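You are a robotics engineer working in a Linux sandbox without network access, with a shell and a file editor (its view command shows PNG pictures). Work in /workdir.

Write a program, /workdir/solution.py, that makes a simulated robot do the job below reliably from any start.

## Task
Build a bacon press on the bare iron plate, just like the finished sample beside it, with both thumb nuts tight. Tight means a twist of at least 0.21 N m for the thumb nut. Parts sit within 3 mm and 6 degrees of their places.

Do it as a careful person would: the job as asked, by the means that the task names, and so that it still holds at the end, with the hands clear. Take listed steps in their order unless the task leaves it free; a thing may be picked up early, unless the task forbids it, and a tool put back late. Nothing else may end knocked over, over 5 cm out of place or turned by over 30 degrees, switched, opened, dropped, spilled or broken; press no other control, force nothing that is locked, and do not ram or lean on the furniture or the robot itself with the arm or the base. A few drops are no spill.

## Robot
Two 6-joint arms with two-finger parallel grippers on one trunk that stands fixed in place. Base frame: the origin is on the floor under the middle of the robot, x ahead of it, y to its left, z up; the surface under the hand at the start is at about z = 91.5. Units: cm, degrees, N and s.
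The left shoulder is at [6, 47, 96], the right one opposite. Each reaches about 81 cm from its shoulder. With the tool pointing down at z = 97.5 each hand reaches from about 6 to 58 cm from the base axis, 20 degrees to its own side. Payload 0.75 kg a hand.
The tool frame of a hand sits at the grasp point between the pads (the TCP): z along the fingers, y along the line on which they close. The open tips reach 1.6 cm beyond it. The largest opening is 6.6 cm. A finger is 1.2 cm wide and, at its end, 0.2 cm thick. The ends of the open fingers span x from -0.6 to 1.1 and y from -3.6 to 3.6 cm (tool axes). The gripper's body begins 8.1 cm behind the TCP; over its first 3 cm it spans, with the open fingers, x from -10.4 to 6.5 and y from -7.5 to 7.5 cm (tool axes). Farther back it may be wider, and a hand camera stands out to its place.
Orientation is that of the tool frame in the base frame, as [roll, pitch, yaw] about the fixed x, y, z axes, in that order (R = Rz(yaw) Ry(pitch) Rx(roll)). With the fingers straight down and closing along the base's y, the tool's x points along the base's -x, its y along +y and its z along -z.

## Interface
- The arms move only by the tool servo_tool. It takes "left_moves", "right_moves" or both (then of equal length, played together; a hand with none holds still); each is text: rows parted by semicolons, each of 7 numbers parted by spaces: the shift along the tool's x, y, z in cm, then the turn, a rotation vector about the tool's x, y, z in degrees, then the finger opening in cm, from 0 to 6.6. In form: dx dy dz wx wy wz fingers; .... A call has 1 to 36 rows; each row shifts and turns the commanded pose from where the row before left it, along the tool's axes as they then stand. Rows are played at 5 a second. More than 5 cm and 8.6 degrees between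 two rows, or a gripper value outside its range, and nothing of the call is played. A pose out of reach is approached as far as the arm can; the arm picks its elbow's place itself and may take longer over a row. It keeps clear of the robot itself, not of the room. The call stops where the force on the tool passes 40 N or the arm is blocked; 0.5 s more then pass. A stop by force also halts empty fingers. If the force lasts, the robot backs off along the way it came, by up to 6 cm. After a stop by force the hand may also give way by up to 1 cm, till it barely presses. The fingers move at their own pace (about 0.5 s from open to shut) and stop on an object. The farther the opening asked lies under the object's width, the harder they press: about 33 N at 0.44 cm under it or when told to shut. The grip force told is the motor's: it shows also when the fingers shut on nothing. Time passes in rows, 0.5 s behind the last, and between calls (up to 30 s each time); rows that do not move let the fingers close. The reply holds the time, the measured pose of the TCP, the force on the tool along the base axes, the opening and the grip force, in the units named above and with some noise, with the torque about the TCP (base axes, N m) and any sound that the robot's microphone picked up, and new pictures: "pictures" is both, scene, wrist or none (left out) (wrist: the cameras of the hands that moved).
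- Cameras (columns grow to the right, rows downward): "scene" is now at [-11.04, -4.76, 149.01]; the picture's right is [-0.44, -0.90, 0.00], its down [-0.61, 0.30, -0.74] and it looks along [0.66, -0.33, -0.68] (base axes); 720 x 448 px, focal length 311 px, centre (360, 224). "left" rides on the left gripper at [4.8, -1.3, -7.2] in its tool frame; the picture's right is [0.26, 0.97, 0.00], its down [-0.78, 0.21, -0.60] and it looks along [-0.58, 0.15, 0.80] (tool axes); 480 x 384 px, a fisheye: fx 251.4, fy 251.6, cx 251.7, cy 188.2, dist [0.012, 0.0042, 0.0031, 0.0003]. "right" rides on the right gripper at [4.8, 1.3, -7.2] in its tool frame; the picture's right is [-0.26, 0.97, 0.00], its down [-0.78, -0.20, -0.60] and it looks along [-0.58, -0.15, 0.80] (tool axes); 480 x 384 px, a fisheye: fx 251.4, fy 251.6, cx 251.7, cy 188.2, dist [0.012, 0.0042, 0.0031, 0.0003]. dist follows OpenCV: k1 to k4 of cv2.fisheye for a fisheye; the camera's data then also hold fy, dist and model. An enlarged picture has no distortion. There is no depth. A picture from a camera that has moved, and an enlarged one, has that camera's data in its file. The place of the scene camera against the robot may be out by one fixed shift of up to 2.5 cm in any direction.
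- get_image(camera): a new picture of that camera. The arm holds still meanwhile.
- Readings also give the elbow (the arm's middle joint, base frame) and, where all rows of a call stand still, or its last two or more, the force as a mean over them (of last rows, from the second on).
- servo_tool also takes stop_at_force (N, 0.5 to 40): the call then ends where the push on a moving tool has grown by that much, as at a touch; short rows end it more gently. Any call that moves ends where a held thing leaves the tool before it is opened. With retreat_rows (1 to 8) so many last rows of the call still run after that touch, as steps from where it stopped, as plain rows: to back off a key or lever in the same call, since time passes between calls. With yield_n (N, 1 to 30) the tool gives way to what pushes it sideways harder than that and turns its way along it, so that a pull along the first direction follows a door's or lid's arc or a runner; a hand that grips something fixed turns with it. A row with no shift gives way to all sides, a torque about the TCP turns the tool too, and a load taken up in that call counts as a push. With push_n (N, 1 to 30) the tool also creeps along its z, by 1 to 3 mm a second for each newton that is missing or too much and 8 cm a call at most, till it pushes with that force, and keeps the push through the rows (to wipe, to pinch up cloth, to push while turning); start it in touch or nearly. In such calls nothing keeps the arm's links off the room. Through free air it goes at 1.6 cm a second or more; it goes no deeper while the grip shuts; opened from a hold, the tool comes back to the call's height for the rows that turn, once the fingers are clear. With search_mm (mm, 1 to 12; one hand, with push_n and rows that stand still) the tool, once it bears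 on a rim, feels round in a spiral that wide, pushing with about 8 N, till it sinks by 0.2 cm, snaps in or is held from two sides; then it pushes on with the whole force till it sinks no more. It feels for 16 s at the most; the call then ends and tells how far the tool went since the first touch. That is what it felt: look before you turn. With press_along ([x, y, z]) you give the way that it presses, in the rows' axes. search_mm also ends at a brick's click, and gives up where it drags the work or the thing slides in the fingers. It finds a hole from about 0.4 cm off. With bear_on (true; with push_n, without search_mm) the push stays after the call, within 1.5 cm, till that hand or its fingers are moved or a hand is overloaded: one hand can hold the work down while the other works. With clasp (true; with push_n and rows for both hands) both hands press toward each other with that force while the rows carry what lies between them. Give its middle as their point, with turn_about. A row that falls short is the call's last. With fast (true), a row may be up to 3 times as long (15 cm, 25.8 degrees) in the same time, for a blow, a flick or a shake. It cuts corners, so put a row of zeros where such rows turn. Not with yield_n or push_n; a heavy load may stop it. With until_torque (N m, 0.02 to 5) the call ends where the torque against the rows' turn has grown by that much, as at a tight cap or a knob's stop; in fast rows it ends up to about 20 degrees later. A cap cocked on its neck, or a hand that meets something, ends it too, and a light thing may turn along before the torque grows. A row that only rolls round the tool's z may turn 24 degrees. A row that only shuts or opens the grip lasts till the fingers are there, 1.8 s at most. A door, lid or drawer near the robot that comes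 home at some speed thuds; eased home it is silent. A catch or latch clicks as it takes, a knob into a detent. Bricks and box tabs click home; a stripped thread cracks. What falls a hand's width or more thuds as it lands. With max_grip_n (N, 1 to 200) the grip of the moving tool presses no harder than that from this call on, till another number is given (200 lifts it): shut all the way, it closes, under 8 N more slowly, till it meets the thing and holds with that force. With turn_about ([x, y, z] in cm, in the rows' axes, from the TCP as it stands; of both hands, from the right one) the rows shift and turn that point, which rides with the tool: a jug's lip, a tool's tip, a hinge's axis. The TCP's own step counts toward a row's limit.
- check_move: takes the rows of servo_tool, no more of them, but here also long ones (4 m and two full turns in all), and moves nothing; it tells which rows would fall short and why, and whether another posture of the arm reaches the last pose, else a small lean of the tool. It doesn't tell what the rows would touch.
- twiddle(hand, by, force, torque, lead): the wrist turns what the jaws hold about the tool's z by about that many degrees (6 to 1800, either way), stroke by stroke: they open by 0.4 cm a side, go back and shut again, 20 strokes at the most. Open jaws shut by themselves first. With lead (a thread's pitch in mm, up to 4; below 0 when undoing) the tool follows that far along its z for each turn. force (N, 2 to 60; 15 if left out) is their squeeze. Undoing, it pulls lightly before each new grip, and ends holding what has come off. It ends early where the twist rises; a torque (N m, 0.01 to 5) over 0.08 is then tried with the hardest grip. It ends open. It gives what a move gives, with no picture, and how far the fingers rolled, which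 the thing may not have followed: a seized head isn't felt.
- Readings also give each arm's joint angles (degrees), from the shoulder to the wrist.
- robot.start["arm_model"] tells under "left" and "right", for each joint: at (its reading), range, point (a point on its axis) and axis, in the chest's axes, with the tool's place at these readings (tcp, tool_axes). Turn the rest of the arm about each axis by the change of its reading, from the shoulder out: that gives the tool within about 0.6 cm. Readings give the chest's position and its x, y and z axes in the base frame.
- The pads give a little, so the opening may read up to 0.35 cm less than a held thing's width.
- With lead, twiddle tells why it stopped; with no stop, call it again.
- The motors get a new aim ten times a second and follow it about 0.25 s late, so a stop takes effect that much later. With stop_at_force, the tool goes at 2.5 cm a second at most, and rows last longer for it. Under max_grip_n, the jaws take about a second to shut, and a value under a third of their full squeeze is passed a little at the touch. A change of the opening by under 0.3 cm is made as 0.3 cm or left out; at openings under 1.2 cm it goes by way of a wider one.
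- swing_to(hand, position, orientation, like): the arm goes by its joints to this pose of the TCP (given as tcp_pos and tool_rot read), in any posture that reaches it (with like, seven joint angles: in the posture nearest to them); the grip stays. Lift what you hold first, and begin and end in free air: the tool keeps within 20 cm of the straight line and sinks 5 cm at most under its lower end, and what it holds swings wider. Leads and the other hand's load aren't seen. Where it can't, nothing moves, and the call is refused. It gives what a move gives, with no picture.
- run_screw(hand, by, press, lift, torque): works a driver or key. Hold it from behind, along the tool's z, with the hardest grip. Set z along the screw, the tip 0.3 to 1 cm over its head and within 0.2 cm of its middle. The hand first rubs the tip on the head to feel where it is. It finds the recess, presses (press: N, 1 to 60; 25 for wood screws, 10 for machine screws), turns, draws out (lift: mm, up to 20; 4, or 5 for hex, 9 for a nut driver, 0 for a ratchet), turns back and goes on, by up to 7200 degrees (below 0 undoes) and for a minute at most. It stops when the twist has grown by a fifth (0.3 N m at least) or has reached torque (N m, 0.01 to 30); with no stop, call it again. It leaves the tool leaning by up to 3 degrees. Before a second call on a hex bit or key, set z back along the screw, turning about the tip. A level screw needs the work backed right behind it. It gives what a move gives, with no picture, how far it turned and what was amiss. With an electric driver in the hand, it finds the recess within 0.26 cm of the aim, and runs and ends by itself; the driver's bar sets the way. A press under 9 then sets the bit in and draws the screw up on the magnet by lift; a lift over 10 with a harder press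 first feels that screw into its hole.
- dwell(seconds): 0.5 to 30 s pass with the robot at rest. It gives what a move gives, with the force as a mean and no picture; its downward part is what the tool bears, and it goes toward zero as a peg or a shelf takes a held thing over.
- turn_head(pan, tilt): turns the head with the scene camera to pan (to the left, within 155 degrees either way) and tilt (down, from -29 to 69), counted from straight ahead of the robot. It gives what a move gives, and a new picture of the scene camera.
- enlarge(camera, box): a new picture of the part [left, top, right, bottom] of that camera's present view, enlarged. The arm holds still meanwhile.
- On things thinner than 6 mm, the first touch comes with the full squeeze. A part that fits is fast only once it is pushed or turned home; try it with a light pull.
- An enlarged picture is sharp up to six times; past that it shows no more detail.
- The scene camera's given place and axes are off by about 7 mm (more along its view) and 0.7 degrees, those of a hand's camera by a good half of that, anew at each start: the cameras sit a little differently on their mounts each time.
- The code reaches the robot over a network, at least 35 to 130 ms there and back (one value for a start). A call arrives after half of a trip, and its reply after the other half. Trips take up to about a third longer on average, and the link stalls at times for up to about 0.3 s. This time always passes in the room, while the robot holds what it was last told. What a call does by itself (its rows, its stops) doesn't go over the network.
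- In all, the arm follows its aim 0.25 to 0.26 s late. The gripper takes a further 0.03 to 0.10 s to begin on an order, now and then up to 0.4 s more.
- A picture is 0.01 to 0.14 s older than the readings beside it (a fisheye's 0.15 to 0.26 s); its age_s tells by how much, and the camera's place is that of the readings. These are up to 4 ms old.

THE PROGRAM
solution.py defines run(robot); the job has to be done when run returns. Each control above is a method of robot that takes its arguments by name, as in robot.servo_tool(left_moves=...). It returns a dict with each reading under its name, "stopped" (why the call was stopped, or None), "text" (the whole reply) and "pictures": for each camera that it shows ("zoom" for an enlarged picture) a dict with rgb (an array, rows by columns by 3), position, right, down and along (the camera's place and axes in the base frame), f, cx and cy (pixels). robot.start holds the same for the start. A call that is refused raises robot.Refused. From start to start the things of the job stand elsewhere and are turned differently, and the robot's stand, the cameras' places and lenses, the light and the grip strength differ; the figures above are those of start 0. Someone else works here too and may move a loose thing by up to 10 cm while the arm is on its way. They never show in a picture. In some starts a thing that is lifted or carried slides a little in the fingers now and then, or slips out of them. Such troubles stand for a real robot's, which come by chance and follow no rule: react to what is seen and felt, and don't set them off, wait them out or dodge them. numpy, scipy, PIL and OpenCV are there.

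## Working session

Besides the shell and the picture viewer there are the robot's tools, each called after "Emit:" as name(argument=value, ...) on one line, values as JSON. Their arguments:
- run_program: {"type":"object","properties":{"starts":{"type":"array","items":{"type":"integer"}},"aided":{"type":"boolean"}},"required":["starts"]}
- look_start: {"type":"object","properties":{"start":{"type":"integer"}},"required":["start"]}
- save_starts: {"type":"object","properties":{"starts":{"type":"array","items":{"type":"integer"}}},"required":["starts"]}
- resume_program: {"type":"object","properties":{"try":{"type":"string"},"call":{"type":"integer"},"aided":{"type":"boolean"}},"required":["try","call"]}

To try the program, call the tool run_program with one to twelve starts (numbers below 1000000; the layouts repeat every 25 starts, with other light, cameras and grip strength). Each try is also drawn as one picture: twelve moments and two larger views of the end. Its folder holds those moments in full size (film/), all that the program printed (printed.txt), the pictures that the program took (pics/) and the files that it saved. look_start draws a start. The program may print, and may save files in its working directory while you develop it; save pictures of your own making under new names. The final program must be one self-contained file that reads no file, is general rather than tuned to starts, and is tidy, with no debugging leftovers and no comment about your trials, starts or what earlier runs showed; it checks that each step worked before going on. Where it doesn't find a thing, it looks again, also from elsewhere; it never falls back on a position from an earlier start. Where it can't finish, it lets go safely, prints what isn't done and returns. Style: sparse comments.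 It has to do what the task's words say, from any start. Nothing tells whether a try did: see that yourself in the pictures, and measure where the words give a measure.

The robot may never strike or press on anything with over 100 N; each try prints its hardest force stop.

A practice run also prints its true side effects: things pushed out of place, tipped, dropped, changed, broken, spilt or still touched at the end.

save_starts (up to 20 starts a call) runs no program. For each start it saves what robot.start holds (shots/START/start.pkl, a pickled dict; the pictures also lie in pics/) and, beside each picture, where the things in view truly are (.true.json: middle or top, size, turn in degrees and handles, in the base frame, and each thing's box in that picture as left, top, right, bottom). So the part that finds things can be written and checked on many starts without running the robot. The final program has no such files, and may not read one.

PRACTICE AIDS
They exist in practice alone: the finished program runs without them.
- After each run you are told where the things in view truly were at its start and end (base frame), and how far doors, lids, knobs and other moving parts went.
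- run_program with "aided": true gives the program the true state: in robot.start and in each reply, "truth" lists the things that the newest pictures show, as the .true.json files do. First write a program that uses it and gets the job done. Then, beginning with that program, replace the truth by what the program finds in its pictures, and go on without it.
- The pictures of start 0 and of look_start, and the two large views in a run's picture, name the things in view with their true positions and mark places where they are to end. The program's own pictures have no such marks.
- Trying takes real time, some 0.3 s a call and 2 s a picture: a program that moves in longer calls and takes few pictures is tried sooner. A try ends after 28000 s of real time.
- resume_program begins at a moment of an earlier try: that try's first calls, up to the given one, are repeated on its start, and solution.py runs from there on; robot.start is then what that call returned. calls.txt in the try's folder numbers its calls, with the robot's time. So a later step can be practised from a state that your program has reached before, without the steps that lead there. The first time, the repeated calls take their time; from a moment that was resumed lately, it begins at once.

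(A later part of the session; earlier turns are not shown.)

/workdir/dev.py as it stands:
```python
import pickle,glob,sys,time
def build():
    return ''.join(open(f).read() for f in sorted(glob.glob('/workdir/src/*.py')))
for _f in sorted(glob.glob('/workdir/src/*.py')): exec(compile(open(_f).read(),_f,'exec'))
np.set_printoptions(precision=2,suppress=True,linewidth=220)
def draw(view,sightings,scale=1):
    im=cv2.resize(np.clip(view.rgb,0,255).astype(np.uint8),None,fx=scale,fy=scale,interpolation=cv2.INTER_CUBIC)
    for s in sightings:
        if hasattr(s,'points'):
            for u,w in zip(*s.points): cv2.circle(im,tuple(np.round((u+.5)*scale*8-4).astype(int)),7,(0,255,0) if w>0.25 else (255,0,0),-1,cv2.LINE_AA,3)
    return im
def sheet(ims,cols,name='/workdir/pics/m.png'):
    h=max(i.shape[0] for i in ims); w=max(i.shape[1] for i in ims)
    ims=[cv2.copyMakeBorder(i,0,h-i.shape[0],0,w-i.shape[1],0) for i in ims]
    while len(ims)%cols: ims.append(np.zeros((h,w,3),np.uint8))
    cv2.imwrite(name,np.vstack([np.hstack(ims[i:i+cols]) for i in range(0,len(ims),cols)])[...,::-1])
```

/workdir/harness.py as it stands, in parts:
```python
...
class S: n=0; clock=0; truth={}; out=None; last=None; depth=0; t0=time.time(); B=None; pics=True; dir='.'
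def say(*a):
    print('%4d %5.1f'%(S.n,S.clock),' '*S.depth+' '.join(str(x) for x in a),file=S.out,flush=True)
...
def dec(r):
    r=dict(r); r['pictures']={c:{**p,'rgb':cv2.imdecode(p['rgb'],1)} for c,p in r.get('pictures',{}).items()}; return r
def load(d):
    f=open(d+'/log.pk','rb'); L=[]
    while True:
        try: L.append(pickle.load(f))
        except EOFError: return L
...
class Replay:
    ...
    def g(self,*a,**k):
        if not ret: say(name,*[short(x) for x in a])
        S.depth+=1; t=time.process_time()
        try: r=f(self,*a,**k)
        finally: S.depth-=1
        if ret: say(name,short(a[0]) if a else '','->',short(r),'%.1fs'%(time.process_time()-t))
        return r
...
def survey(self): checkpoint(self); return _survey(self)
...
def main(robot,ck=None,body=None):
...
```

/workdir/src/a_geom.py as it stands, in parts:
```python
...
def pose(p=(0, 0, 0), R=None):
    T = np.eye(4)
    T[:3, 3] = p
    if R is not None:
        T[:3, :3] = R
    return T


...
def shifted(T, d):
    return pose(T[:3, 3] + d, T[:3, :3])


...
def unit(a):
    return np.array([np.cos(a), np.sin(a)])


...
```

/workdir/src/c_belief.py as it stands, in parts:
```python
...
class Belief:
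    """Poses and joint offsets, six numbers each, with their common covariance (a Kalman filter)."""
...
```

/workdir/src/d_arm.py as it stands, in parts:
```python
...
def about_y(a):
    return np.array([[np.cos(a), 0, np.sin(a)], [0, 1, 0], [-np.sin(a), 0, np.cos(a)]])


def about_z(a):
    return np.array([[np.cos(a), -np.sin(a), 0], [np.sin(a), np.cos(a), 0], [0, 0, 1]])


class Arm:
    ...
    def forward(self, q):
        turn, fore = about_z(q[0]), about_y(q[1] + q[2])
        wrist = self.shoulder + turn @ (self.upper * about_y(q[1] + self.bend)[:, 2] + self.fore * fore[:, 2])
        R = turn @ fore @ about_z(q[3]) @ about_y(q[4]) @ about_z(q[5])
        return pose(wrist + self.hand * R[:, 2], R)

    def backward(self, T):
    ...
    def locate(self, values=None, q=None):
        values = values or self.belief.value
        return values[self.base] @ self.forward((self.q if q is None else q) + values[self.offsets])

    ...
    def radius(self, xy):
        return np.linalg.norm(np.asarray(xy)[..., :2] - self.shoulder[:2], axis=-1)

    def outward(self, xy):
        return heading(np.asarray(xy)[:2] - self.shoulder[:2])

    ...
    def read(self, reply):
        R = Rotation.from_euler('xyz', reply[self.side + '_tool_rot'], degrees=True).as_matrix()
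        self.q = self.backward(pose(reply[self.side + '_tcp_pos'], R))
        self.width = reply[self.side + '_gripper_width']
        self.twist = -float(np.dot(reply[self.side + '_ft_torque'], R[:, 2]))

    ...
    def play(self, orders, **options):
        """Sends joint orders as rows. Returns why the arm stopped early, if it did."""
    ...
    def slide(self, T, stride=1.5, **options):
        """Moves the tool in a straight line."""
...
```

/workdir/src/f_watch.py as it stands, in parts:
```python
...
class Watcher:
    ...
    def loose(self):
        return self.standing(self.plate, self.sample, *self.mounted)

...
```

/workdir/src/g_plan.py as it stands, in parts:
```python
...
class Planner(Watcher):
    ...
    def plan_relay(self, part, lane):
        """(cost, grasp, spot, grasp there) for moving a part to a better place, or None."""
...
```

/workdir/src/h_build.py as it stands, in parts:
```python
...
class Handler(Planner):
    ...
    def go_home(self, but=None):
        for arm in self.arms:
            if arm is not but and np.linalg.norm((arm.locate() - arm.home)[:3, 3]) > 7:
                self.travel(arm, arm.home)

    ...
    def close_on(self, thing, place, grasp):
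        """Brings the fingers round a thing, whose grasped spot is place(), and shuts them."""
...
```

```bash
cd /workdir && cat > t21.py <<'EOF'
# lead vs torque of shoulder and elbow, laden
from harness import *
for d in sys.argv[1:]:
    L=load(d); L0=L
    if 'right' not in L[0][3]['pictures']: 
        base=load(os.environ['BASE']); L0=base; L=[x for x in base if x[0]<=L[0][0]]+L[1:]
    class R: start=dec(L0[0][3])
    b=Belief(); arms={s:Arm(R,s,b) for s in ('right','left')}; C={s:a.forward(a.q) for s,a in arms.items()}
    print('==',d)
    for n,name,k,r in L[1:]:
        if name!='servo_tool': continue
        s='right' if 'right_moves' in k else 'left'; a=arms[s]; q0=a.q; a.read(r); q=a.q
        for x in k[s+'_moves'].split(';'):
            x=np.array([float(v) for v in x.split()]); C[s]=C[s]@pose(x[:3],rot(x[3:6]*DEG))
        if r['stopped']: C[s]=a.forward(q)
        laden=abs(a.width-5.17)<0.1 and r[s+'_grasp_force']>5
        if not laden or (q[2]>64*DEG and not os.environ.get('ALL')): continue
        lead=(a.backward(C[s])-q)/DEG; T=a.forward(q); F=np.array(r[s+'_force']); M=np.array(r[s+'_ft_torque']); ax=about_z(q[0])[:,1]
        elbow=a.shoulder+about_z(q[0])@(a.upper*about_y(q[1]+a.bend)[:,2])
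        ts,te=(-(np.cross((T[:3,3]-p)/100,F)+M)@ax for p in (a.shoulder,elbow))
        print(n,s[0],'STOP' if r['stopped'] else '    ','r %.1f z %.1f'%(a.radius(T[:3,3]),T[2,3]-TABLE),'q',(q[1:5]/DEG).round(1),'dq',((q-q0)[1:3]/DEG).round(1),'lead',lead[1:3].round(1),'tau %.1f %.1f'%(ts,te),F,M)
EOF
BASE=runs/021_start38 python3 t21.py runs/022_start38 runs/021_start{40,43,44,48} runs/020_start{41,42,47} | cut -c1-170 | awk '!/STOP/ || ++c%3==0'
```

```text
== runs/022_start38
141 r      r 65.6 z 1.9 q [41.1 62.7 35.4 42.2] dq [0.  0.1] lead [-0.4  0.7] tau -0.3 -3.7 [-13.4 -12.5  -0.2] [ 0.29 -0.18 -0.2 ]
142 r      r 65.2 z 2.9 q [40.9 60.2 32.3 46.3] dq [-0.2 -2.5] lead [-5.3 -0.7] tau -11.5 -5.0 [  7.    8.2 -18.3] [ 0.15 -0.14 -0.14]
146 r STOP r 63.8 z 3.2 q [40.7 58.2 29.9 53.5] dq [-0.1 -0.4] lead [0. 0.] tau -0.7 0.0 [ 1.7  2.4 -0.9] [-0.21  0.08  0.12]
== runs/021_start40
78 r      r 66.7 z 1.9 q [47.5 50.5 37.  53. ] dq [ 0.1 -0.2] lead [-0.4  0.4] tau -0.1 -4.3 [-18.  -19.2   0.1] [ 0.45 -0.23 -0.18]
79 r      r 66.6 z 4.1 q [47.6 45.7 34.2 57.8] dq [ 0.1 -4.8] lead [-4.9  0.3] tau -8.6 -3.2 [  8.1   8.4 -13.5] [ 0.26 -0.09 -0.15]
82 r STOP r 66.1 z 3.2 q [47.5 46.9 33.5 58.1] dq [-0.1  0.8] lead [0. 0.] tau -1.2 -1.0 [-1.2 -0.6 -1.6] [-0.03  0.22  0.04]
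85 r STOP r 65.8 z 2.3 q [47.4 48.4 33.5 57.9] dq [-0.1  0.2] lead [-0.  0.] tau -1.3 -1.3 [-2.2 -2.1 -2.1] [0.2  0.06 0.07]
88 r STOP r 65.5 z 2.0 q [47.3 48.8 33.  58.1] dq [-0.1  0.3] lead [0. 0.] tau -0.5 -1.1 [-3.3 -4.  -0.9] [ 0.27 -0.06 -0.07]
91 r STOP r 65.4 z 2.0 q [47.1 49.4 33.6 58.2] dq [-0.1  0.3] lead [-0.  0.] tau -0.2 -0.7 [-2.1 -2.7 -0.4] [0.19 0.03 0.01]
94 r STOP r 65.2 z 2.0 q [46.6 50.3 34.  57.9] dq [-0.2  0.5] lead [ 0. -0.] tau -1.6 -2.6 [-7.2 -7.3 -2.7] [ 0.36 -0.17 -0.17]
97 r STOP r 65.0 z 2.0 q [46.4 50.7 34.  58.1] dq [ 0.1 -0.1] lead [-0.  0.] tau -0.2 -0.4 [-1.5 -1.8 -0.5] [ 0.28 -0.01  0.  ]
== runs/021_start43
157 r      r 55.9 z 1.3 q [36.6 61.6  6.1 71.7] dq [-0.  0.] lead [ 0.1 -0.3] tau -0.2 -3.3 [-10.9 -10.3  -0.1] [ 0.18 -0.27 -0.02]
158 r      r 56.0 z 3.9 q [36.3 56.9  5.3 77. ] dq [-0.3 -4.7] lead [-3.3 -1. ] tau -7.3 -3.7 [  1.5   1.9 -13.6] [ 0.21 -0.22  0.01]
160 r      r 44.6 z 19.5 q [14.9 60.7 -1.7 98.4] dq [-21.4   3.9] lead [-0.8 -0.5] tau -4.5 -6.5 [-11.2 -10.3 -15.8] [ 0.18 -0.23 -0.01]
161 r      r 46.5 z 16.8 q [ 26.3  49.7 -15.9 107.8] dq [ 11.4 -11. ] lead [ 0.  -0.8] tau -1.7 -1.8 [-3.2 -1.8 -4. ] [-0.05  0.3  -0.09]
162 r      r 48.0 z 13.9 q [ 30.1  49.5 -18.  105.9] dq [ 3.8 -0.2] lead [-0.2 -0.6] tau -2.1 -2.4 [-5.4 -2.3 -5.1] [-0.05  0.26 -0.12]
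== runs/021_start44
119 l      r 66.1 z 11.5 q [ 38.2  48.4 -16.6  53.5] dq [  8.8 -29. ] lead [-0.8 -0.6] tau -1.5 -1.6 [-2.7  1.6 -2.1] [ 0.35  0.14 -0.1 ]
120 l      r 68.7 z 3.2 q [ 46.8  48.5 -18.1  45.1] dq [8.6 0.1] lead [-1.1 -0.7] tau -3.2 -4.7 [-9.3 11.9 -3.7] [ 0.41  0.2  -0.09]
122 l      r 70.3 z 2.2 q [ 51.5  42.3 -18.8  45.7] dq [ 4.7 -6.3] lead [-0.7 -0.5] tau -2.4 -4.8 [-14.6  16.1  -2.2] [ 0.29  0.16 -0.14]
123 l      r 70.5 z 2.1 q [ 51.5  42.6 -19.1  44.4] dq [0.  0.4] lead [-0.7  0.4] tau 3.8 2.8 [ 2.4 -3.6  5.9] [ 0.6   0.03 -0.01]
142 r      r 54.6 z 1.3 q [41.4 52.8 12.2 85.2] dq [ 0. -0.] lead [ 0.3 -0.5] tau 0.6 -1.0 [-5.2 -4.7  1.1] [-0.01 -0.23  0.  ]
143 r      r 54.8 z 3.9 q [41.8 47.1 11.6 90.3] dq [ 0.3 -5.6] lead [-0.  -0.6] tau -2.3 -2.2 [-3.8 -1.6 -3.6] [-0.16  0.29  0.05]
146 r STOP r 52.3 z 3.8 q [41.7 47.7 11.2 97.2] dq [-0.1 -0. ] lead [ 0. -0.] tau -0.5 0.7 [ 5.1  3.  -0.3] [-0.19  0.34  0.05]
180 r      r 45.8 z 14.0 q [22.1 60.5 -2.7 99.4] dq [ 21.5 -29.2] lead [ 1.  -2.4] tau -5.0 -7.6 [-20.4  -3.7 -16.1] [-0.05 -0.38 -0.01]
== runs/021_start48
165 l      r 64.5 z 4.8 q [ 41.1  57.9 -42.   54. ] dq [ 32.6 -51.7] lead [-0.6 -0.4] tau -2.9 -3.7 [-6.1  7.4 -4.1] [ 0.29  0.18 -0.29]
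167 l      r 66.1 z 3.0 q [ 45.9  52.7 -41.6  53.5] dq [ 4.8 -5.2] lead [-0.4 -0.4] tau -3.7 -5.3 [-12.2  11.9  -4.8] [ 0.22  0.15 -0.27]
168 l      r 66.3 z 2.9 q [ 45.8  53.5 -43.1  52.4] dq [-0.   0.8] lead [-2.2 -0.1] tau -2.1 2.4 [ 16.3 -15.1  -3.1] [ 0.39  0.26 -0.3 ]
184 r      r 56.8 z 1.8 q [39.1 56.5 11.5 75.1] dq [-0.1  0.3] lead [-0.2  1.6] tau 7.4 7.2 [12.1  9.6 13.3] [-0.39  0.45  0.1 ]
185 r      r 57.0 z 4.6 q [39.  51.2 10.4 80.2] dq [-0.1 -5.2] lead [-3.1 -0.7] tau -7.5 -4.6 [ -1.5  -1.  -13.8] [ 0.25 -0.18 -0.05]
188 r STOP r 55.0 z 4.2 q [39.  51.5 10.5 85.7] dq [-0.1  0.6] lead [0. 0.] tau -2.4 -2.8 [-4.7 -4.4 -3.8] [-0.16  0.26  0.02]
191 r STOP r 52.2 z 4.2 q [38.4 52.6 10.6 92.6] dq [-0.4  0.4] lead [ 0. -0.] tau -1.1 -0.6 [ 0.   0.6 -1.8] [-0.09  0.2   0.01]
== runs/020_start41
152 l      r 65.0 z 4.7 q [ 41.4  56.6 -37.6  52.5] dq [ 37.4 -59.3] lead [-0.6 -0.2] tau -3.9 -6.6 [-15.1  16.1  -5.6] [ 0.33  0.16 -0.19]
154 l      r 66.6 z 3.1 q [ 46.1  51.6 -38.4  52.4] dq [ 4.7 -5. ] lead [ 0.2 -0.9] tau -2.5 -5.7 [-16.9  17.5  -3.3] [ 0.01 -0.02  0.01]
155 l      r 66.9 z 3.1 q [ 46.5  51.2 -39.1  52. ] dq [ 0.4 -0.4] lead [0.2 0.6] tau -0.0 -3.8 [-15.5  16.    0.6] [ 0.14  0.03 -0.05]
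171 r      r 54.9 z 4.7 q [32.5 62.7 11.3 74. ] dq [-0.4 -4.6] lead [-3.9 -0.3] tau -7.6 -3.9 [  2.8   1.4 -14.3] [ 0.17 -0.15 -0.06]
173 r      r 42.7 z 13.8 q [ 21.   63.6  -9.3 105.8] dq [-11.6   1. ] lead [-0.3 -0.8] tau -3.5 -5.7 [-14.4  -6.3 -11. ] [-0.14  0.21 -0.02]
177 r      r 44.8 z 14.0 q [ 26.8  54.   -9.1 110. ] dq [ 5.9 -9.6] lead [-0.4 -0.5] tau -4.4 -6.6 [-18.5  -9.7 -15. ] [ 0.12 -0.33  0.05]
180 r      r 42.8 z 13.9 q [ 21.9  62.1  -7.9 107. ] dq [-5.   8.1] lead [-3.2  0.5] tau -2.8 3.3 [19.8 11.4 -0.9] [-0.17  0.17  0.  ]
182 r      r 42.7 z 13.4 q [ 21.4  63.7  -7.8 105.7] dq [-0.4  1.6] lead [-2.7  0.3] tau -2.4 2.8 [16.9  9.7 -1. ] [-0.16  0.18 -0.01]
== runs/020_start42
158 l      r 57.4 z 4.4 q [37.3 58.7 29.8 73.6] dq [ 23.9 -37.8] lead [-0.6 -0.4] tau -4.8 -7.5 [-10.4  19.4  -7.7] [0.32 0.26 0.18]
160 l      r 59.3 z 2.3 q [43.1 52.5 30.  74.1] dq [ 5.8 -6.2] lead [-0.6 -0.3] tau -5.2 -7.8 [-10.4  24.1  -8.5] [-0.34  0.   -0.17]
161 l      r 59.5 z 2.2 q [43.  53.1 30.5 73. ] dq [-0.1  0.6] lead [-3.9  0.7] tau -3.4 4.0 [ 13.6 -29.4  -6.4] [0.31 0.26 0.18]
176 r      r 55.0 z 1.4 q [ 37.4  59.9 -10.7  76.6] dq [-0.3  0.6] lead [ 0.3 -0.4] tau 4.4 2.6 [-0.7  1.6  8.8] [-0.63 -0.13 -0.12]
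177 r      r 55.1 z 4.0 q [ 37.4  54.9 -10.3  81.8] dq [-0. -5.] lead [-3.5 -1.2] tau -6.7 -2.7 [  2.1   4.7 -12.9] [ 0.27 -0.2   0.03]
179 r      r 44.7 z 13.5 q [ 26.4  55.7  -9.1 108.8] dq [-11.    0.8] lead [-0.1 -1.4] tau -4.6 -7.2 [-16.7 -14.  -13.9] [-0.17  0.28 -0.07]
183 r      r 43.0 z 13.4 q [ 22.   62.8  -9.5 105.8] dq [-4.4  7.1] lead [-2.9 -0.2] tau -2.2 3.9 [18.1 16.2  0.8] [-0.15  0.39 -0.09]
== runs/020_start47
126 r      r 58.9 z 1.8 q [37.6 62.8 25.7 63.5] dq [ 0. -0.] lead [-0.3  0.7] tau 0.0 -2.6 [-11.4  -5.8   0.2] [ 0.28 -0.15 -0.03]
127 r      r 58.8 z 4.8 q [36.6 58.5 23.9 68.6] dq [-1.  -4.3] lead [-3.6 -0.5] tau -8.0 -4.9 [ -0.8  -0.2 -14.3] [ 0.18 -0.27 -0.15]
131 r STOP r 55.9 z 2.8 q [36.1 61.6 21.4 73.3] dq [-0.2  0.9] lead [0. 0.] tau -5.5 -7.5 [-16.9  -8.8  -8.7] [-0.09  0.32  0.11]
134 r      r 54.4 z 15.5 q [36.3 36.1 18.9 98.3] dq [  2.1 -27.6] lead [ 0.4 -1.1] tau -6.5 -8.2 [-25.9 -11.7 -18.5] [ 0.09 -0.35 -0.11]
135 r STOP r 53.7 z 12.6 q [35.1 43.5 18.2 95.7] dq [-1.2  7.4] lead [0. 0.] tau -5.8 -7.6 [-23.2  -9.  -15.2] [ 0.07 -0.32 -0.07]
137 r      r 52.9 z 15.4 q [ 35.8  36.7  18.4 102.3] dq [  2.1 -10.2] lead [ 0.3 -0.6] tau -5.9 -7.8 [-25.2 -12.  -17.7] [ 0.03 -0.35 -0.1 ]
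139 r      r 52.1 z 15.3 q [ 36.2  36.1  18.  104.9] dq [ 2.2 -7.5] lead [-0.5  1.1] tau -4.3 -4.1 [ -9.8  -4.9 -10.7] [-0.05 -0.14 -0.06]
140 r STOP r 51.0 z 12.9 q [ 33.6  45.2  17.2 101.7] dq [-2.6  9.1] lead [0. 0.] tau -5.5 -6.4 [-17.1  -8.3 -14.6] [ 0.03 -0.34 -0.07]
141 r      r 51.0 z 15.5 q [ 35.5  36.8  18.2 107.3] dq [ 1.9 -8.5] lead [-0.2  1. ] tau -5.9 -7.6 [-24.9 -12.  -18.4] [ 0.04 -0.4  -0.14]
```

```bash
cd /workdir && cat > solution.py <<'EOF'
import sys; sys.path.insert(0,'/workdir')
from harness import *
def state(a,tag):
    r=S.last; s=a.side; q=a.q; T=a.forward(q); F=np.array(r[s+'_force']); M=np.array(r[s+'_ft_torque']); ax=about_z(q[0])[:,1]
    elbow=a.shoulder+about_z(q[0])@(a.upper*about_y(q[1]+a.bend)[:,2])
    ts,te=(-(np.cross((T[:3,3]-p)/100,F)+M)@ax for p in (a.shoulder,elbow))
    say(tag,'r %.1f z %.1f'%(a.radius(T[:3,3]),T[2,3]-TABLE),'q',(q[1:5]/DEG).round(1),'lead',((a.order-q)[1:3]/DEG).round(1),'tau %.1f %.1f'%(ts,te),F)
def body(B):
    B.go_home(); B.survey()
    part=next(t for t in B.loose() if t.kind=='weight')
    plan=B.plan_relay(part,()); g=plan[1]; a=g.arm
    B.close_on(part,part.locate,g); T0=a.locate()
    for k in range(4):
        q0=a.q.copy(); state(a,'begin')
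        for lead in (2,3,4,5,6,7,8,10):
            o=q0.copy(); o[2]-=4*DEG; o[4]+=4*DEG; o[1]-=lead*DEG
            st=a.play([o,o]); state(a,'  A')
            if st or a.q[1]<q0[1]-2.5*DEG: break
        a.slide(T0,0.7,learn=False); a.slide(shifted(T0,-0.3*UP),0.7,learn=False); state(a,'down')
        T0=shifted(T0,-3.2*np.r_[unit(a.outward(T0[:3,3])),0])
        try: a.slide(shifted(T0,-0.1*UP),0.5,learn=False)
        except Setback: pass
        state(a,'dragged')
def run(robot): main(robot,ck='/workdir/runs/021_start38/ck0129.pk',body=body)
EOF
```

```text
(no output)
```

Emit:
resume_program(try="021_start38", call=129, aided=true)

```text
start 38: the program ran to its end; ended at 237 s after 46 calls; force stops 2, the hardest at 40 N; side effects: bp weight is still touched; picture: runs/023_start38/film.png
truly, at the start (base frame, cm): bacon press plate middle [52.2, -14.0, 96.9], turned -2.0 degrees; press weight middle [46.3, 5.0, 92.1], turned -102.0 degrees; copper heat shield middle [35.8, 2.2, 92.0], turned -107.0 degrees; walnut grip middle [47.2, -33.2, 92.5], turned -76.0 degrees; steel spacer middle [33.3, -41.8, 93.2], turned -22.0 degrees; brass ferrule middle [45.4, -22.5, 92.3], turned -130.0 degrees; steel spacer middle [54.3, -27.1, 93.2], turned 156.0 degrees; brass ferrule middle [34.5, -32.0, 92.3], turned -8.0 degrees; thumb nut middle [39.5, -14.3, 92.2], turned -62.0 degrees; thumb nut middle [40.3, -24.3, 92.2], turned 172.0 degrees
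truly, at the end (base frame, cm): bacon press plate middle [45.5, -32.8, 96.9], turned 60.0 degrees; press weight middle [38.1, -5.3, 92.1], turned -102.0 degrees; copper heat shield middle [35.1, 2.1, 92.0], turned -107.0 degrees; walnut grip middle [49.9, -61.6, 92.5], turned -135.0 degrees; steel spacer middle [33.3, -41.8, 93.2], turned -22.0 degrees; brass ferrule middle [31.9, -22.0, 92.3], turned 16.0 degrees; steel spacer middle [38.2, -63.5, 93.2], turned 106.0 degrees; brass ferrule middle [34.5, -32.0, 92.3], turned -8.0 degrees; thumb nut middle [39.5, -14.3, 92.2], turned -62.0 degrees; thumb nut middle [42.0, -57.6, 92.2], turned 150.0 degrees; finished sample press middle [56.5, 2.5, 97.1], turned -90.0 degrees; serving platter middle [78.0, -6.0, 92.9], turned -90.0 degrees
```

```bash
cd /workdir && grep -v " see " runs/023_start38/dev.txt | tail -60 | cut -c1-150
```

```text
 133 182.1 survey 0.7s real 7 plate[ 45.8 -33.1] sample[57.2  2.5] weight[46.4  5. ] spacer[ 38.  -63.8] spacer[ 33.1 -41.9] shield[35.8  2.2] ferrule
 133 182.1   offsets [-0.21  0.12  0.04 -0.26 -0.54 -2.3 ] [0. 0. 0. 0. 0. 0.] scene [-0.35  2.68  1.23] plate true [ 45.5 -32.8  96.9] err [ 0.25 -0.
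 133 182.1 plan_relay weight[46.4  5. ] -> (12.70,(4.06,right,1.36,0.79,-0.00),T[ 54.  -48.   91.5],(4.05,right,0.39,0.79,-0.00)) 0.4s
 134 189.2 go r 23 [45.59  2.43 96.03] miss [-0.21  0.31  0.11] [ 0.5  0.1 -0.5 -0.8  0.2  0.4] F [3. 3. 5.] w 6.59
 136 190.6 go r 2 [46.07  3.95 94.15] miss [-0.25  0.12 -0.  ] [ 0.3 -0.1  0.1 -0.4 -0.   0.7] F [-13. -13.  -1.] w 6.59
 138 192.1 go r 3 [46.38  4.64 93.56] miss [-0.05  0.2   0.04] [ 0.2  0.2 -0.4 -0.2  0.1  0.6] F [-14. -14.  -1.] w 6.59
 139 193.1 go r 1 [46.22  4.64 93.53] miss [-0.22  0.19  0.01] [ 0.3  0.1 -0.3 -0.3  0.4  0.6] F [-10.  -9.   1.] w 6.59
 140 194.0 go r 1 [46.26  4.61 93.52] miss [-0.19  0.16  0.  ] [ 0.2  0.  -0.   0.  -0.   0.1] F [-2. -2.  3.] w 6.59
 141 195.0 go r 1 [46.26  4.6  93.51] miss [-0.19  0.15 -0.01] [ 0.2 -0.   0.  -0.  -0.1 -0.1] F [2. 4. 5.] w 6.56
 142 196.4 grip 0.0 w 5.18 20.5 moved [ 0.09 -0.13  0.01]
 142 196.4 begin r 65.4 z 1.8 q [41.1 62.6 35.8 43.2] lead [-0.2  0.9] tau 1.5 -0.4 [-6.4 -4.4  1.8]
 143 197.6   A r 65.3 z 3.3 q [41.1 59.5 35.1 47.5] lead [-2.  -0.9] tau -6.6 -6.6 [ -9.6  -9.4 -10.3]
 144 198.5   A r 65.3 z 3.4 q [41.1 59.4 35.3 47.6] lead [-3.  -0.9] tau -8.2 -6.2 [ -5.2  -3.7 -12.9]
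 145 199.5   A r 65.4 z 3.5 q [41.1 59.4 35.3 47.2] lead [-3.9 -0.8] tau -6.9 -0.4 [ 15.3  14.4 -10.5]
 146 200.4   A r 65.4 z 3.6 q [41.  59.2 35.1 47.6] lead [-4.9 -0.7] tau -9.1 -1.3 [ 17.9  15.3 -14. ]
 147 201.8 STOPPED stopped in row 2 (right hand): the force on the tool passed its limit at 40 N (the readings are from after the stop); the commanded
 147 201.8   A r 65.5 z 3.7 q [41.1 58.9 34.6 47.6] lead [0. 0.] tau -2.1 -2.0 [-3.2 -2.4 -3.5]
 148 203.2 go r 3 [46.14  4.51 93.5 ] miss [-0.21  0.04 -0.02] [ 0.1 -0.1  0.2  0.4  0.1 -0.3] F [10.  9.  6.] w 5.18
 149 204.1 go r 1 [46.19  4.55 93.49] miss [-0.16  0.08  0.27] [ 0.1 -0.3  0.1  0.1  0.   0. ] F [9. 6. 8.] w 5.18
 149 204.1 down r 65.3 z 1.8 q [41.  63.  36.2 42.8] lead [0.3 0.8] tau 5.1 5.1 [8.7 6.1 8.1]
 150 206.3 go r 7 [43.99  1.86 93.52] miss [-0.39 -0.09  0.11] [ 0.1 -0.7  1.1  0.9 -0.3 -1.1] F [17. 16. -7.] w 5.18
 150 206.3 dragged r 61.9 z 1.9 q [33.8 75.9 40.9 38.8] lead [-2.1 -0.2] tau -3.7 2.7 [16.7 15.9 -6.7]
 150 206.3 begin r 61.9 z 1.9 q [33.8 75.9 40.9 38.8] lead [-2.1 -0.2] tau -3.7 2.7 [16.7 15.9 -6.7]
 151 207.2   A r 61.9 z 3.0 q [33.7 73.8 41.3 42.3] lead [-1.9 -1.9] tau -8.5 -6.0 [ -2.7  -1.1 -14. ]
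 152 208.3   A r 62.0 z 3.8 q [33.4 73.  40.8 43. ] lead [-2.6 -1. ] tau -8.0 -3.3 [  5.6   6.6 -13. ]
 153 209.2   A r 62.0 z 4.2 q [33.1 72.9 41.  43. ] lead [-3.3 -1. ] tau -8.3 -2.5 [  9.9   9.1 -13.6]
 154 210.2   A r 62.1 z 4.3 q [33.  72.9 41.  43. ] lead [-4.2 -0.9] tau -9.2 -0.3 [ 19.3  17.6 -14.7]
 155 211.1   A r 62.1 z 4.3 q [33.  72.9 40.7 43. ] lead [-5.2 -0.9] tau -10.8 -1.6 [ 18.4  16.7 -17.4]
 156 212.1   A r 62.1 z 4.5 q [32.9 72.6 40.4 43.1] lead [-6.2 -0.7] tau -13.6 -3.3 [ 17.8  18.4 -22.2]
 157 213.1 STOPPED stopped in row 2 (right hand): the force on the tool passed its limit at 40 N (the readings are from after the stop); the commanded
 157 213.1   A r 62.1 z 4.4 q [32.9 72.8 41.  43.1] lead [0. 0.] tau -1.5 -0.2 [ 2.3  2.9 -2.3]
 158 214.6 go r 4 [44.16  1.76 93.51] miss [-0.21 -0.19 -0.01] [-0.  -0.4  0.5 -0.1  0.3 -0.1] F [-0. -2.  4.] w 5.18
 159 215.6 go r 1 [44.3   1.84 93.55] miss [-0.08 -0.11  0.33] [ 0.  -0.6  0.4 -0.2 -0.   0.3] F [-3. -3.  1.] w 5.18
 159 215.6 down r 62.1 z 1.9 q [34.  75.4 40.  38.8] lead [ 0.6 -0.3] tau -0.0 -1.1 [-2.7 -3.2  0.9]
 160 217.7 go r 7 [42.18 -0.72 93.53] miss [-0.22 -0.15  0.11] [ 0.2 -0.7  0.8 -0.2 -0.5  0.4] F [15. 16. -7.] w 5.18
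 160 217.7 dragged r 58.8 z 1.9 q [27.9 86.  43.9 35.6] lead [-2.   0.1] tau -3.7 2.8 [15.3 15.8 -6.7]
 160 217.7 begin r 58.8 z 1.9 q [27.9 86.  43.9 35.6] lead [-2.   0.1] tau -3.7 2.8 [15.3 15.8 -6.7]
 161 218.7   A r 59.2 z 3.6 q [27.8 82.8 43.4 39.5] lead [-2.  -0.8] tau -7.5 -5.9 [ -3.1  -2.4 -13.1]
 162 219.6   A r 59.3 z 3.9 q [27.8 82.3 43.3 39.9] lead [-2.9 -0.3] tau -7.7 -4.9 [  1.1   0.7 -13. ]
 163 220.5   A r 59.3 z 5.1 q [26.7 82.2 43.2 39.9] lead [-2.8 -0.2] tau -7.9 -3.5 [  5.7   5.2 -13.1]
 164 221.5   A r 59.3 z 6.2 q [25.7 82.1 43.1 40.1] lead [-2.8 -0.1] tau -7.2 -2.9 [  7.3   5.3 -11.6]
 165 222.4   A r 59.2 z 7.1 q [24.8 82.2 43.2 40. ] lead [-2.9 -0.2] tau -8.0 -4.1 [  4.2   4.3 -13.7]
 166 224.8 go r 8 [42.19 -0.7  93.52] miss [-0.21 -0.13  0.01] [ 0.  -0.4  0.5 -0.   0.1 -0.2] F [1. 1. 3.] w 5.18
 167 225.7 go r 1 [42.44 -0.63 93.55] miss [ 0.04 -0.07  0.33] [ 0.  -0.5  0.5  0.1 -0.6  0.1] F [-1. -1.  1.] w 5.18
 167 225.7 down r 59.0 z 1.9 q [28.1 85.8 44.6 35.2] lead [ 0.6 -0.3] tau 0.2 -0.2 [-1.4 -0.8  0.6]
 168 227.9 go r 7 [40.26 -3.23 93.56] miss [-0.16 -0.15  0.14] [ 0.1 -0.6  0.8  0.6 -0.5 -0.4] F [14. 13. -7.] w 5.18
 168 227.9 dragged r 55.6 z 1.9 q [22.4 95.2 48.9 33.3] lead [-1.9  0.1] tau -3.4 2.7 [14.1 13.4 -6.7]
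 168 227.9 begin r 55.6 z 1.9 q [22.4 95.2 48.9 33.3] lead [-1.9  0.1] tau -3.4 2.7 [14.1 13.4 -6.7]
 169 228.8   A r 56.1 z 3.5 q [22.4 92.5 48.9 36.8] lead [-1.9 -1.4] tau -7.6 -5.9 [ -2.1  -1.6 -14.1]
 170 229.8   A r 56.1 z 4.2 q [21.8 92.2 48.7 37.2] lead [-2.4 -1. ] tau -7.6 -4.5 [  1.6   2.7 -13.9]
 171 230.7   A r 56.1 z 5.2 q [20.9 92.  48.4 37.3] lead [-2.4 -0.9] tau -8.8 -6.2 [ -0.7   0.8 -16.1]
 172 231.7   A r 56.1 z 6.3 q [19.7 91.8 48.1 37.5] lead [-2.3 -0.7] tau -7.0 -3.2 [  5.2   4.8 -12.3]
 173 233.8 go r 7 [40.19 -3.27 93.56] miss [-0.23 -0.19  0.04] [ 0.  -0.5  0.8  0.2 -0.2 -0.1] F [-0. -0.  2.] w 5.18
 174 234.8 go r 1 [40.21 -3.21 93.52] miss [-0.21 -0.13  0.3 ] [ 0.1 -0.8  0.6 -0.2 -0.3  0.4] F [ -7. -10.  -0.] w 5.18
 174 234.8 down r 55.6 z 1.9 q [22.5 95.1 48.5 33.3] lead [ 0.8 -0.5] tau -0.9 -3.8 [ -6.7 -10.2  -0.4]
 175 236.7 go r 6 [38.14 -5.7  93.57] miss [-0.31 -0.1   0.15] [ 0.3 -0.8  1.1  0.7 -0.9 -0.2] F [14. 12. -7.] w 5.18
 175 236.7 dragged r 52.4 z 1.9 q [ 17.1 103.8  53.1  31.3] lead [-1.5 -0.2] tau -3.4 2.5 [13.7 12.  -6.9]
 175 236.7 end real 99
```

```bash
cd /workdir && cat src/g_plan.py && cat t18.py
```

```text
# ---------------------------------------------------------------- planning

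# Height of the finger tips over a part's underside, and how far up the pads its middle lies.
HOLDS = {'weight': (0.25, 0.45), 'shield': (0.2, 0.4), 'grip': (0.45, 0.6), 'spacer': (1.2, 0.8),
         'ferrule': (0.4, 0.6), 'nut': (0.5, 0.5), 'plate': (1.2, 0.8),
         'lying spacer': (0.25, 0.5), 'lying ferrule': (0.3, 0.5), 'lying nut': (0.5, 0.55),
         'upturned nut': (0.2, 0.4), 'lying grip': (1.2, 0.6)}
# Turning a toppled part over: what it becomes, the hand's lean as it takes it, and its lean and tilt as it lets go.
RIGHTING = {'lying spacer': ('spacer', 50, -36, 0), 'lying ferrule': ('ferrule', 42, -28, 0),
            'lying nut': ('nut', 45, -30, 0), 'upturned nut': ('lying nut', 50, -38, 0), 'lying grip': ('grip', 0, 0, 44)}
LEANS = np.array([0, 15, -15, 30, 45]) * DEG
TILTS = {'weight': [5], 'shield': [6], 'grip': [15, 27]}
HOVER, CRUISE = STUD_TOP + 1.3, 17.0
STATION = 33.0, 47.5  # distances from the shoulder at which a stud can be worked on from straight above

Grasp = namedtuple('Grasp', 'cost arm yaw lean tilt')


def cheapest(options):
    return min((option for option in options if option), key=lambda option: option[0], default=None)


def holding(kind, W, yaw, lean, tilt=0.0):
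    """The tool's pose when it holds a part that stands at W."""
    tip, depth = HOLDS[kind]
    R, pad = facing(yaw, lean, tilt), 0.1 if kind == 'nut' and not lean else 0.35
    rise = tip + depth * np.cos(lean) + 0.55 * abs(np.sin(lean)) + 0.45 * SHAPES[kind].width * abs(np.sin(tilt))
    return pose(W[:3, 3] + UP * rise - R @ [pad, 0, FINGER_TIP - depth], R)


def backed(T, kind):
    return T @ pose((0, 0, -9 if kind == 'plate' else -SHAPES[kind].height - 2.2))


def opening_for(kind):
    return 4.0 if kind == 'plate' else min(6.6, SHAPES[kind].width + 1.6)


def line(A, B, count):
    return [A @ step(between(A, B) * t) for t in np.linspace(0, 1, count)]


class Planner(Watcher):
    """Chooses grasps, free places and the plate's way, by reach and by clearance."""

    def room(self, poses, opening, load=None, apart=()):
        """The least gap between things and the hand, or a load given as points in the tool frame."""
        fingers = [finger(s, opening, z) for s in (-1, 1) for z in np.linspace(FINGER_TIP, -6, 8)]
        cloud = np.vstack([GRIPPER_BODY] + fingers + ([] if load is None else [load]))
        X = np.array([apply(T, cloud) for T in poses])
        bulk = np.broadcast_to(0.6 * (np.arange(len(cloud)) < len(GRIPPER_BODY)), X.shape[:2])
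        low = X[..., 2] < TABLE + 15
        gaps = [thing.distance(X[low]) - bulk[low] for thing in self.standing(*apart)]
        return min(np.min(gaps, initial=3.0), X[bulk > 0][:, 2].min() - TABLE - 0.6)

    def descent(self, arm, T, laden=False):
        return [arm.locate(q=q) for q in arm.pace(arm.joints_for(arm.raised(T, CRUISE, laden)), arm.joints_for(T), 2.0)]

    def room_to_hold(self, arm, thing, W, yaw, lean, tilt):
        """The clearance for taking a thing at W or leaving it there; negative if that cannot be done."""
        T = holding(thing.kind, W, yaw, lean, tilt)
        back, laden = backed(T, thing.kind), thing.kind == 'weight'
        if not (arm.reaches(T, 5, laden) and arm.reaches(back, 5)):
            return -1.0
        apart = () if thing is self.plate else (thing,)
        gap = self.room(line(T, back, 5) + self.descent(arm, back), opening_for(thing.kind), apart=apart)
        if gap > 0 and apart:
            load = apply(inv(T) @ flat(W[:2, 3], yaw), thing.shape.foot)
            gap = min(gap, self.room(self.descent(arm, T, laden), thing.shape.width, load, apart))
        return gap

    def room_to_right(self, arm, part, W, yaw, lean, tilt):
        """The end that points away from the hand is turned down; of a nut, that has to be the collar."""
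        wrong = part.kind == 'lying nut' and np.cos(yaw - yaw_of(W)) < 0
        return -1.0 if wrong else self.room_to_hold(arm, part, W, yaw, lean, tilt)

    def grasp(self, arm, thing, W, lean, tilt=0.0, clearance=None):
        """The grasp at this lean with much clearance and little roll, or None."""
        outward, options = arm.outward(W[:2, 3]), []
        turns = np.arange(-150, 151, 15) * DEG
        if not thing.shape.round and thing is not self.plate:
            turns = wrap(yaw_of(W) - outward + np.array([0, np.pi]))
        for turn in sorted(turns, key=abs):
            angles = outward + turn, lean, -tilt if turn > 0 else tilt
            gap = (clearance or self.room_to_hold)(arm, thing, W, *angles)
            if gap > 0.25:
                cost = 2 * max(0, 1.5 - gap) + 0.3 * abs(turn) + 5 * abs(lean) + 3 * bool(tilt) + 6 * abs(tilt)
                if thing.kind == 'weight':
                    cost += 15 * max(0, STRAINED[1] - arm.joints_for(holding('weight', W, *angles))[2])
                options.append(Grasp(cost, arm, *angles))
            if gap > 1.5:
                break
        return cheapest(options)

    def righting_grasp(self, arm, part, W):
        return self.grasp(arm, part, W, RIGHTING[part.kind][1] * DEG, clearance=self.room_to_right)

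    def on_stud(self, x, height):
        return self.plate.locate() @ pose((x, 0, height))

    def room_to_mount(self, arm, part, W, yaw, lean, tilt):
        heights = np.linspace(max(W[2, 3], TABLE + 3.4), TABLE + HOVER, 5)
        poses = [holding(part.kind, flat(W[:2, 3], z=z), yaw, lean, tilt) for z in heights]
        reached = all(arm.reaches(T, 1, part.kind == 'weight') for T in poses)
        return self.room(poses, opening_for(part.kind), apart=[part] + self.mounted) if reached else -1.0

    def plan_mount(self, part, x, seat):
        """(cost, part, grasp, grasp on the stud) if the right arm can take the part and mount it in one go."""
        plans = []
        for lean in LEANS[:1 if part.kind == 'nut' else 3]:
            take = self.grasp(self.right, part, part.locate(), lean)
            leave = take and self.grasp(self.right, part, self.on_stud(x, seat), lean, clearance=self.room_to_mount)
            plans.append(leave and (take.cost + leave.cost, part, take, leave))
        return cheapest(plans)

    def spots(self, part, lane):
        """Free places on the table as (cost, pose); the cheap ones are in easy reach of the right arm."""
        grid, spots = lattice(WORK_LOW, WORK_HIGH - [9, 0], 2.0), []
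        far = self.right.radius(grid)
        away = np.linalg.norm(grid - part.xy, axis=1)
        cost = 0.5 * np.maximum(far - 49, 0) + np.maximum(36 - far, 0) + 0.08 * away
        cost += 0.2 * np.clip(grid[:, 1] + 32, 0, 20) * bool(lane)
        origins = np.c_[grid, np.full(len(grid), TABLE)][:, None]
        for yaw in [0] if part.shape.round else np.arange(0, 180, 22.5) * DEG:
            X = origins + part.shape.foot @ about_z(yaw).T
            gaps = [thing.distance(X) - 1.5 * (thing.shape.width > 9) for thing in self.standing(part)]
            gaps += [self.plate.shape.blocks[0].distance(apply(inv(P), X)) - 2 for P in lane]
            gap = np.min(gaps, axis=(0, 2))
            free = (gap > 1.8) & (away > 3) & self.overview.on_table(X - [2, 0, 0]).all(1)
            free &= self.overview.at(self.overview.bare, X).mean(1) > 0.8
            spots += [(cost[i] + 1.5 * max(0, 4.5 - gap[i]), flat(grid[i], yaw)) for i in np.nonzero(free)[0]]
        return sorted(spots, key=lambda spot: spot[0])

    def later_cost(self, part, W):
        """What it will cost the right arm to fetch the part from W."""
        if part.kind in RIGHTING:
            grasps = [self.righting_grasp(self.right, part, T) for T in (W, W @ HALF_TURN)]
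            return max(grasp.cost if grasp else 20.0 for grasp in grasps)
        for k, lean in enumerate(LEANS):
            grasp = self.grasp(self.right, part, W, lean)
            if grasp:
                return grasp.cost + 3 * (k > (0 if part.kind == 'nut' else 2))
        return 20.0

    def plan_spot(self, arm, part, spots, lean, tilt=0.0):
        """(cost, pose, grasp) of the best of the spots at which the arm can leave the part, or None."""
        best, tries = None, 200 if part.kind in RIGHTING else 25
        for cost, W in spots:
            if best and (cost + 5 * abs(lean) + 1 > best[0] or tries < 0):
                break
            leave = arm.radius(W[:2, 3]) < 58 + 22 * abs(lean) and self.grasp(arm, part, W, lean, tilt)
            if leave:
                best, tries = cheapest([best, (cost + leave.cost + self.later_cost(part, W), W, leave)]), tries - 1
        return best

    def takes(self, part):
        """The ways in which either hand can take a part from where it is."""
        for arm in self.arms:
            for lean in LEANS:
                grasps = (self.grasp(arm, part, part.locate(), lean, tilt * DEG) for tilt in [0] + TILTS.get(part.kind, []))
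                yield from islice(filter(None, grasps), 1)

    def shut_in(self, P):
        """The loose parts that no hand could take with the plate at P."""
        values = self.belief.value
        present, values[self.plate] = values[self.plate], P
        parts = [part for part in self.loose() if not any(self.takes(part))]
        values[self.plate] = present
        return parts

    def plan_relay(self, part, lane):
        """(cost, grasp, spot, grasp there) for moving a part to a better place, or None."""
        spots, plans = self.spots(part, lane), []
        for take in self.takes(part):
            best = cheapest(plans)
            if spots and not (best and best[0] < take.cost + spots[0][0] + 5 * abs(take.lean) + 1):
                leave = self.plan_spot(take.arm, part, spots, take.lean)
                plans.append(leave and (take.cost + leave[0], take, *leave[1:]))
        return cheapest(plans)

    def plan_righting(self, part, lane):
        """The same for turning a toppled part over on the way."""
        takes = [take for arm in self.arms for take in [self.righting_grasp(arm, part, part.locate())] if take]
        toppled_kind, (part.kind, _, lean, tilt) = part.kind, RIGHTING[part.kind]
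        spots = self.spots(part, lane)
        leaves = [self.plan_spot(take.arm, part, spots, lean * DEG, tilt * DEG) for take in takes]
        part.kind = toppled_kind
        return cheapest(leave and (take.cost + leave[0], take, *leave[1:]) for take, leave in zip(takes, leaves))

    def off_station(self, P):
        """By how much the studs of the plate at P lie outside the station; negative inside."""
        far = self.right.radius(apply(P, [[-STUD_X, 0, 0], [STUD_X, 0, 0]]))
        return max(STATION[0] - far.min(), far.max() - STATION[1])

    def sweep(self, x, shift):
        """Poses that the plate may take when it is pulled by a stud, keeping its bearing or trailing behind."""
        P, stud, poses = self.plate.locate(), self.on_stud(x, 0)[:3, 3], []
        slant = wrap(heading(P[:3, 3] - stud) - heading(-shift))
        for t in np.linspace(0, 1, int(np.linalg.norm(shift) / 3) + 2)[1:]:
            turn = 2 * np.arctan(np.tan(slant / 2) * np.exp(-t * np.linalg.norm(shift) / 12)) - slant
            poses += [pose(stud + t * shift, about_z(a)) @ pose(-stud) @ P for a in (0, turn)]
        return poses

    def lanes(self, studs):
        """Ways to pull the plate into the station, as (stud, shift, swept poses, parts in the way), the best first."""
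        others, slab, lanes = self.standing(self.plate, *self.mounted), self.plate.shape.blocks[0], []
        feet = np.vstack([apply(thing.locate(), thing.shape.foot) for thing in others])
        owners = np.repeat(np.arange(len(others)), [len(thing.shape.foot) for thing in others])
        grid = lattice(WORK_LOW, WORK_HIGH, 1.5)
        for goal in grid[np.abs(self.right.radius(grid) - np.mean(STATION)) < 6]:
            for x in studs:
                shift = np.r_[goal - self.on_stud(x, 0)[:2, 3], 0]
                poses = self.sweep(x, shift)
                rim = np.array([apply(P, self.plate.shape.foot) - [1.5, 0, 0] for P in poses[-2:]])
                off = max(0, *(self.off_station(P) + 1 for P in poses[-2:]))
                if off > 4 or np.linalg.norm(shift) < 1.5 or not self.overview.on_table(rim).all():
                    continue
                gaps = np.array([slab.distance(apply(inv(P), feet)) for P in poses])
                before = slab.distance(apply(inv(self.plate.locate()), feet))
                close = (gaps.min(0) < np.minimum(2.0, before - 0.3)) | (gaps[-2:].min(0) < np.minimum(3.0, before - 0.3))
                blocking = [others[i] for i in np.unique(owners[close])]
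                if all(thing.kind != 'sample' for thing in blocking):
                    cost = np.linalg.norm(shift) + 7 * len(blocking) + 20 * off + 0.5 * max(0, poses[-1][1, 3] + 24)
                    lanes.append((cost, x, shift, poses, blocking))
        return [lane[1:] for lane in sorted(lanes, key=lambda lane: lane[0])]

    def plan_pull(self, W, grasps, shift):
        """(cost, grasp, shift) for as much of the shift as one hold on the stud at W allows, or None."""
        shifts, plans = np.linspace(0, min(1, 18 / np.linalg.norm(shift)), 6)[1:, None] * shift, []
        for grasp in grasps:
            T = holding('plate', W, grasp.yaw, grasp.lean)
            done = np.cumprod([grasp.arm.reaches(P, 3) and grasp.arm.reaches(backed(P, 'plate'))
                               and self.room([P], 4.0, apart=[self.plate] + self.mounted) > 0.8
                               for P in (shifted(T, d) for d in shifts)]).sum()
            plans.append(done > 1 and (grasp.cost + 2 * (grasp.arm is self.left) - 2 * done, grasp, shifts[done - 1]))
        return cheapest(plans)
# Monte Carlo of the planner: estimate bias and things moved by someone else
from t3 import *
import harness, random
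def simulate(k,seed,verbose=False):
    rng=np.random.default_rng(seed*100+k); B=world(k); acts=[]; t0=time.time(); S.out=open('/dev/null','w')
    bias=rng.normal(0,0.9,2)*bool(seed); B.overview.edge+=1.6+bias[0]
    for t in B.things:
        if t.known: t.put(shifted(t.locate(),np.r_[bias,0]),on_top(1,1))
    B.sought=[B.sample]
    for a in B.arms: a.calibrated=True
    moves=[1] if seed else []
    def take(part,g):
        if moves and rng.random()<(0.5 if part.name=='weight' else 0.15):
            moves.pop()
            for _ in range(200):
                W=flat(part.xy+rng.uniform(5,10)*unit(rng.uniform(0,7)),yaw_of(part.locate())); X=apply(W,part.shape.foot)
                if min(o.distance(X).min() for o in B.standing(part))>1.5 and B.overview.on_table(X-[2,0,0]).all() and X[:,0].max()<66:
                    part.put(W,on_top(1,1)); acts.append('MOVED:%s>%d,%d'%(part.kind[:2],*part.xy)); raise Setback('moved')
        g.arm.held=part; part.carrier=None; g.arm.origin=(part.locate(),g); acts.append('%s:%s%d%s'%(g.arm.side[0],part.kind[:2],round(g.lean/DEG),'t'*bool(g.tilt)))
        if part.kind=='weight': acts[-1]+='(e%d)'%(g.arm.joints_for(holding('weight',part.locate(),*g[2:]))[2]/DEG)
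    def put_down(W,g,righting=False):
        arm=g.arm; part=arm.held; part.put(flat(W[:2,3],g.yaw),on_top(1,1)); arm.held=None; acts[-1]+='>%d,%d'%tuple(W[:2,3])
        if part.kind=='weight': acts[-1]+='(e%d)'%(g.arm.joints_for(holding('weight',W,*g[2:]))[2]/DEG)
    def mount(part,x,seat,g):
        if part.kind=='weight': acts[-1]+='(m%d)'%(g.arm.joints_for(holding('weight',B.on_stud(0,HOVER),*g[2:]))[2]/DEG)
        B.right.held=None; part.put(pose((x,0,seat)),IN_HAND,B.plate); B.mounted.append(part); B.tight+=[part]*(part.kind=='nut'); acts[-1]+='!'
    def pull(x,g,shift):
        arm,lean=g.arm,g.lean; P=B.sweep(x,shift)[-1-(rng.random()<.5)]; B.plate.put(P,on_top(1,1)); acts.append('%s:PULL%d>%d,%d'%(arm.side[0],round(lean/DEG),*B.plate.xy))
    B.take,B.put_down,B.mount,B.pull=take,put_down,mount,pull
    while len(B.mounted)<9 and len(acts)<30:
        try: B.advance()
        except Setback as e:
            if str(e)!='moved': acts.append('SETBACK %s'%e); break
    print('OK  ' if len(B.mounted)==9 else 'FAIL',k,seed,len(acts),'%.0fs'%(time.time()-t0),' '.join(acts),flush=True)
    return B
if __name__=='__main__':
    for seed in map(int,sys.argv[1].split(',')):
        for k in map(int,sys.argv[2:] or range(25)): simulate(k,seed)
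```

```bash
cd /workdir && sed -n 1,227p src/a_geom.py | grep -n -v "^$" | sed -n 1,200p | cut -d: -f2- | awk '/^def |^class |^[A-Z_, ]+ =|^    .[a-z ]+.: |^}/' | cut -c1-170; cat src/c_belief.py | sed -n 45,82p
```

```text
DEG = np.pi / 180
TABLE = 91.5
UP = np.array([0.0, 0.0, 1.0])
HALF_TURN = np.diag([-1.0, -1.0, 1.0, 1.0])
class Setback(Exception):
class Hopeless(Exception):
def rot(v):
def unrot(R):
def pose(p=(0, 0, 0), R=None):
    T = np.eye(4)
def inv(T):
def step(twist):
def between(A, B):
    D = inv(A) @ B
def apply(T, X):
def flat(xy, yaw=0.0, z=TABLE):
def shifted(T, d):
def yaw_of(T):
def heading(v):
def unit(a):
def wrap(a, period=2 * np.pi):
def facing(yaw, lean=0.0, tilt=0.0):
STUD_X, STUD_TOP, SLAB = 4.75, 10.9, 1.2
FINGER_TIP = 1.6
def outline(length, width, r, z, x=0.0):
def ring(r, z, x=0.0):
class Block:
class Shape:
def both_ends(lines, height):
def bar(width, height, edge=0.0):
def sleeve(r, height):
def thumb_nut():
def toppled(shape, turn):
    R = rot(np.array(turn) * DEG)
    X = np.vstack(shape.solids + shape.lines) @ R.T
    T = pose(-np.r_[(low + high)[:2] / 2, low[2]], R)
def plate(stack=SLAB):
SHAPES = {
    'plate': plate(), 'sample': plate(11.2),
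    'weight': bar(5.2, 1.2), 'shield': bar(3.6, 1.0), 'grip': bar(2.8, 2.0, 0.5),
    'spacer': sleeve(0.95, 3.4), 'ferrule': sleeve(1.05, 1.6), 'nut': thumb_nut(),
    'tip': Shape((0.6, 0.6, 1.0), [[ring(0.3, 0), ring(0.3, 0.85), ring(0.2, 1.0)]], [ring(0.2, 1.0)]),
}
def finger(sign, opening, z):
def finger_solid(sign, opening):
def finger_edges(opening):
def lattice(low, high, gap):
GRIPPER_BODY = np.vstack([lattice((-10.4, -7.5, -8.1), (6.5, 7.5, -8.1), 1.3),


def on_top(spread, turn):
    """Doubt about a thing that stands on a level surface."""
    return np.array([spread, spread, 0, 0, 0, turn * DEG])


class Thing:
    """Something whose pose is kept in the belief, relative to what carries it (a hand, the plate or nothing)."""

    def __init__(self, belief, name):
        self.belief, self.name, self.kind = belief, name, name
        self.known, self.doubtful, self.carrier = False, False, None

    @property
    def shape(self):
        return SHAPES[self.kind]

    @property
    def kinds(self):
        """The ways in which it may be lying."""
        return [kind for kind in SHAPES if kind.endswith(self.name)] if self.doubtful else [self.kind]

    def put(self, T, sigma, carrier=None):
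        self.known, self.carrier = True, carrier
        self.belief.reset(self, T, sigma * np.r_[np.ones(5), not self.shape.round])

    def locate(self, values=None):
        values = values or self.belief.value
        return self.carrier.locate(values) @ values[self] if self.carrier else values[self]

    @property
    def xy(self):
        return self.locate()[:2, 3]

    def distance(self, X):
        X = apply(inv(self.locate()), X)
        return np.min([block.distance(X) for block in self.shape.blocks], axis=0)
```

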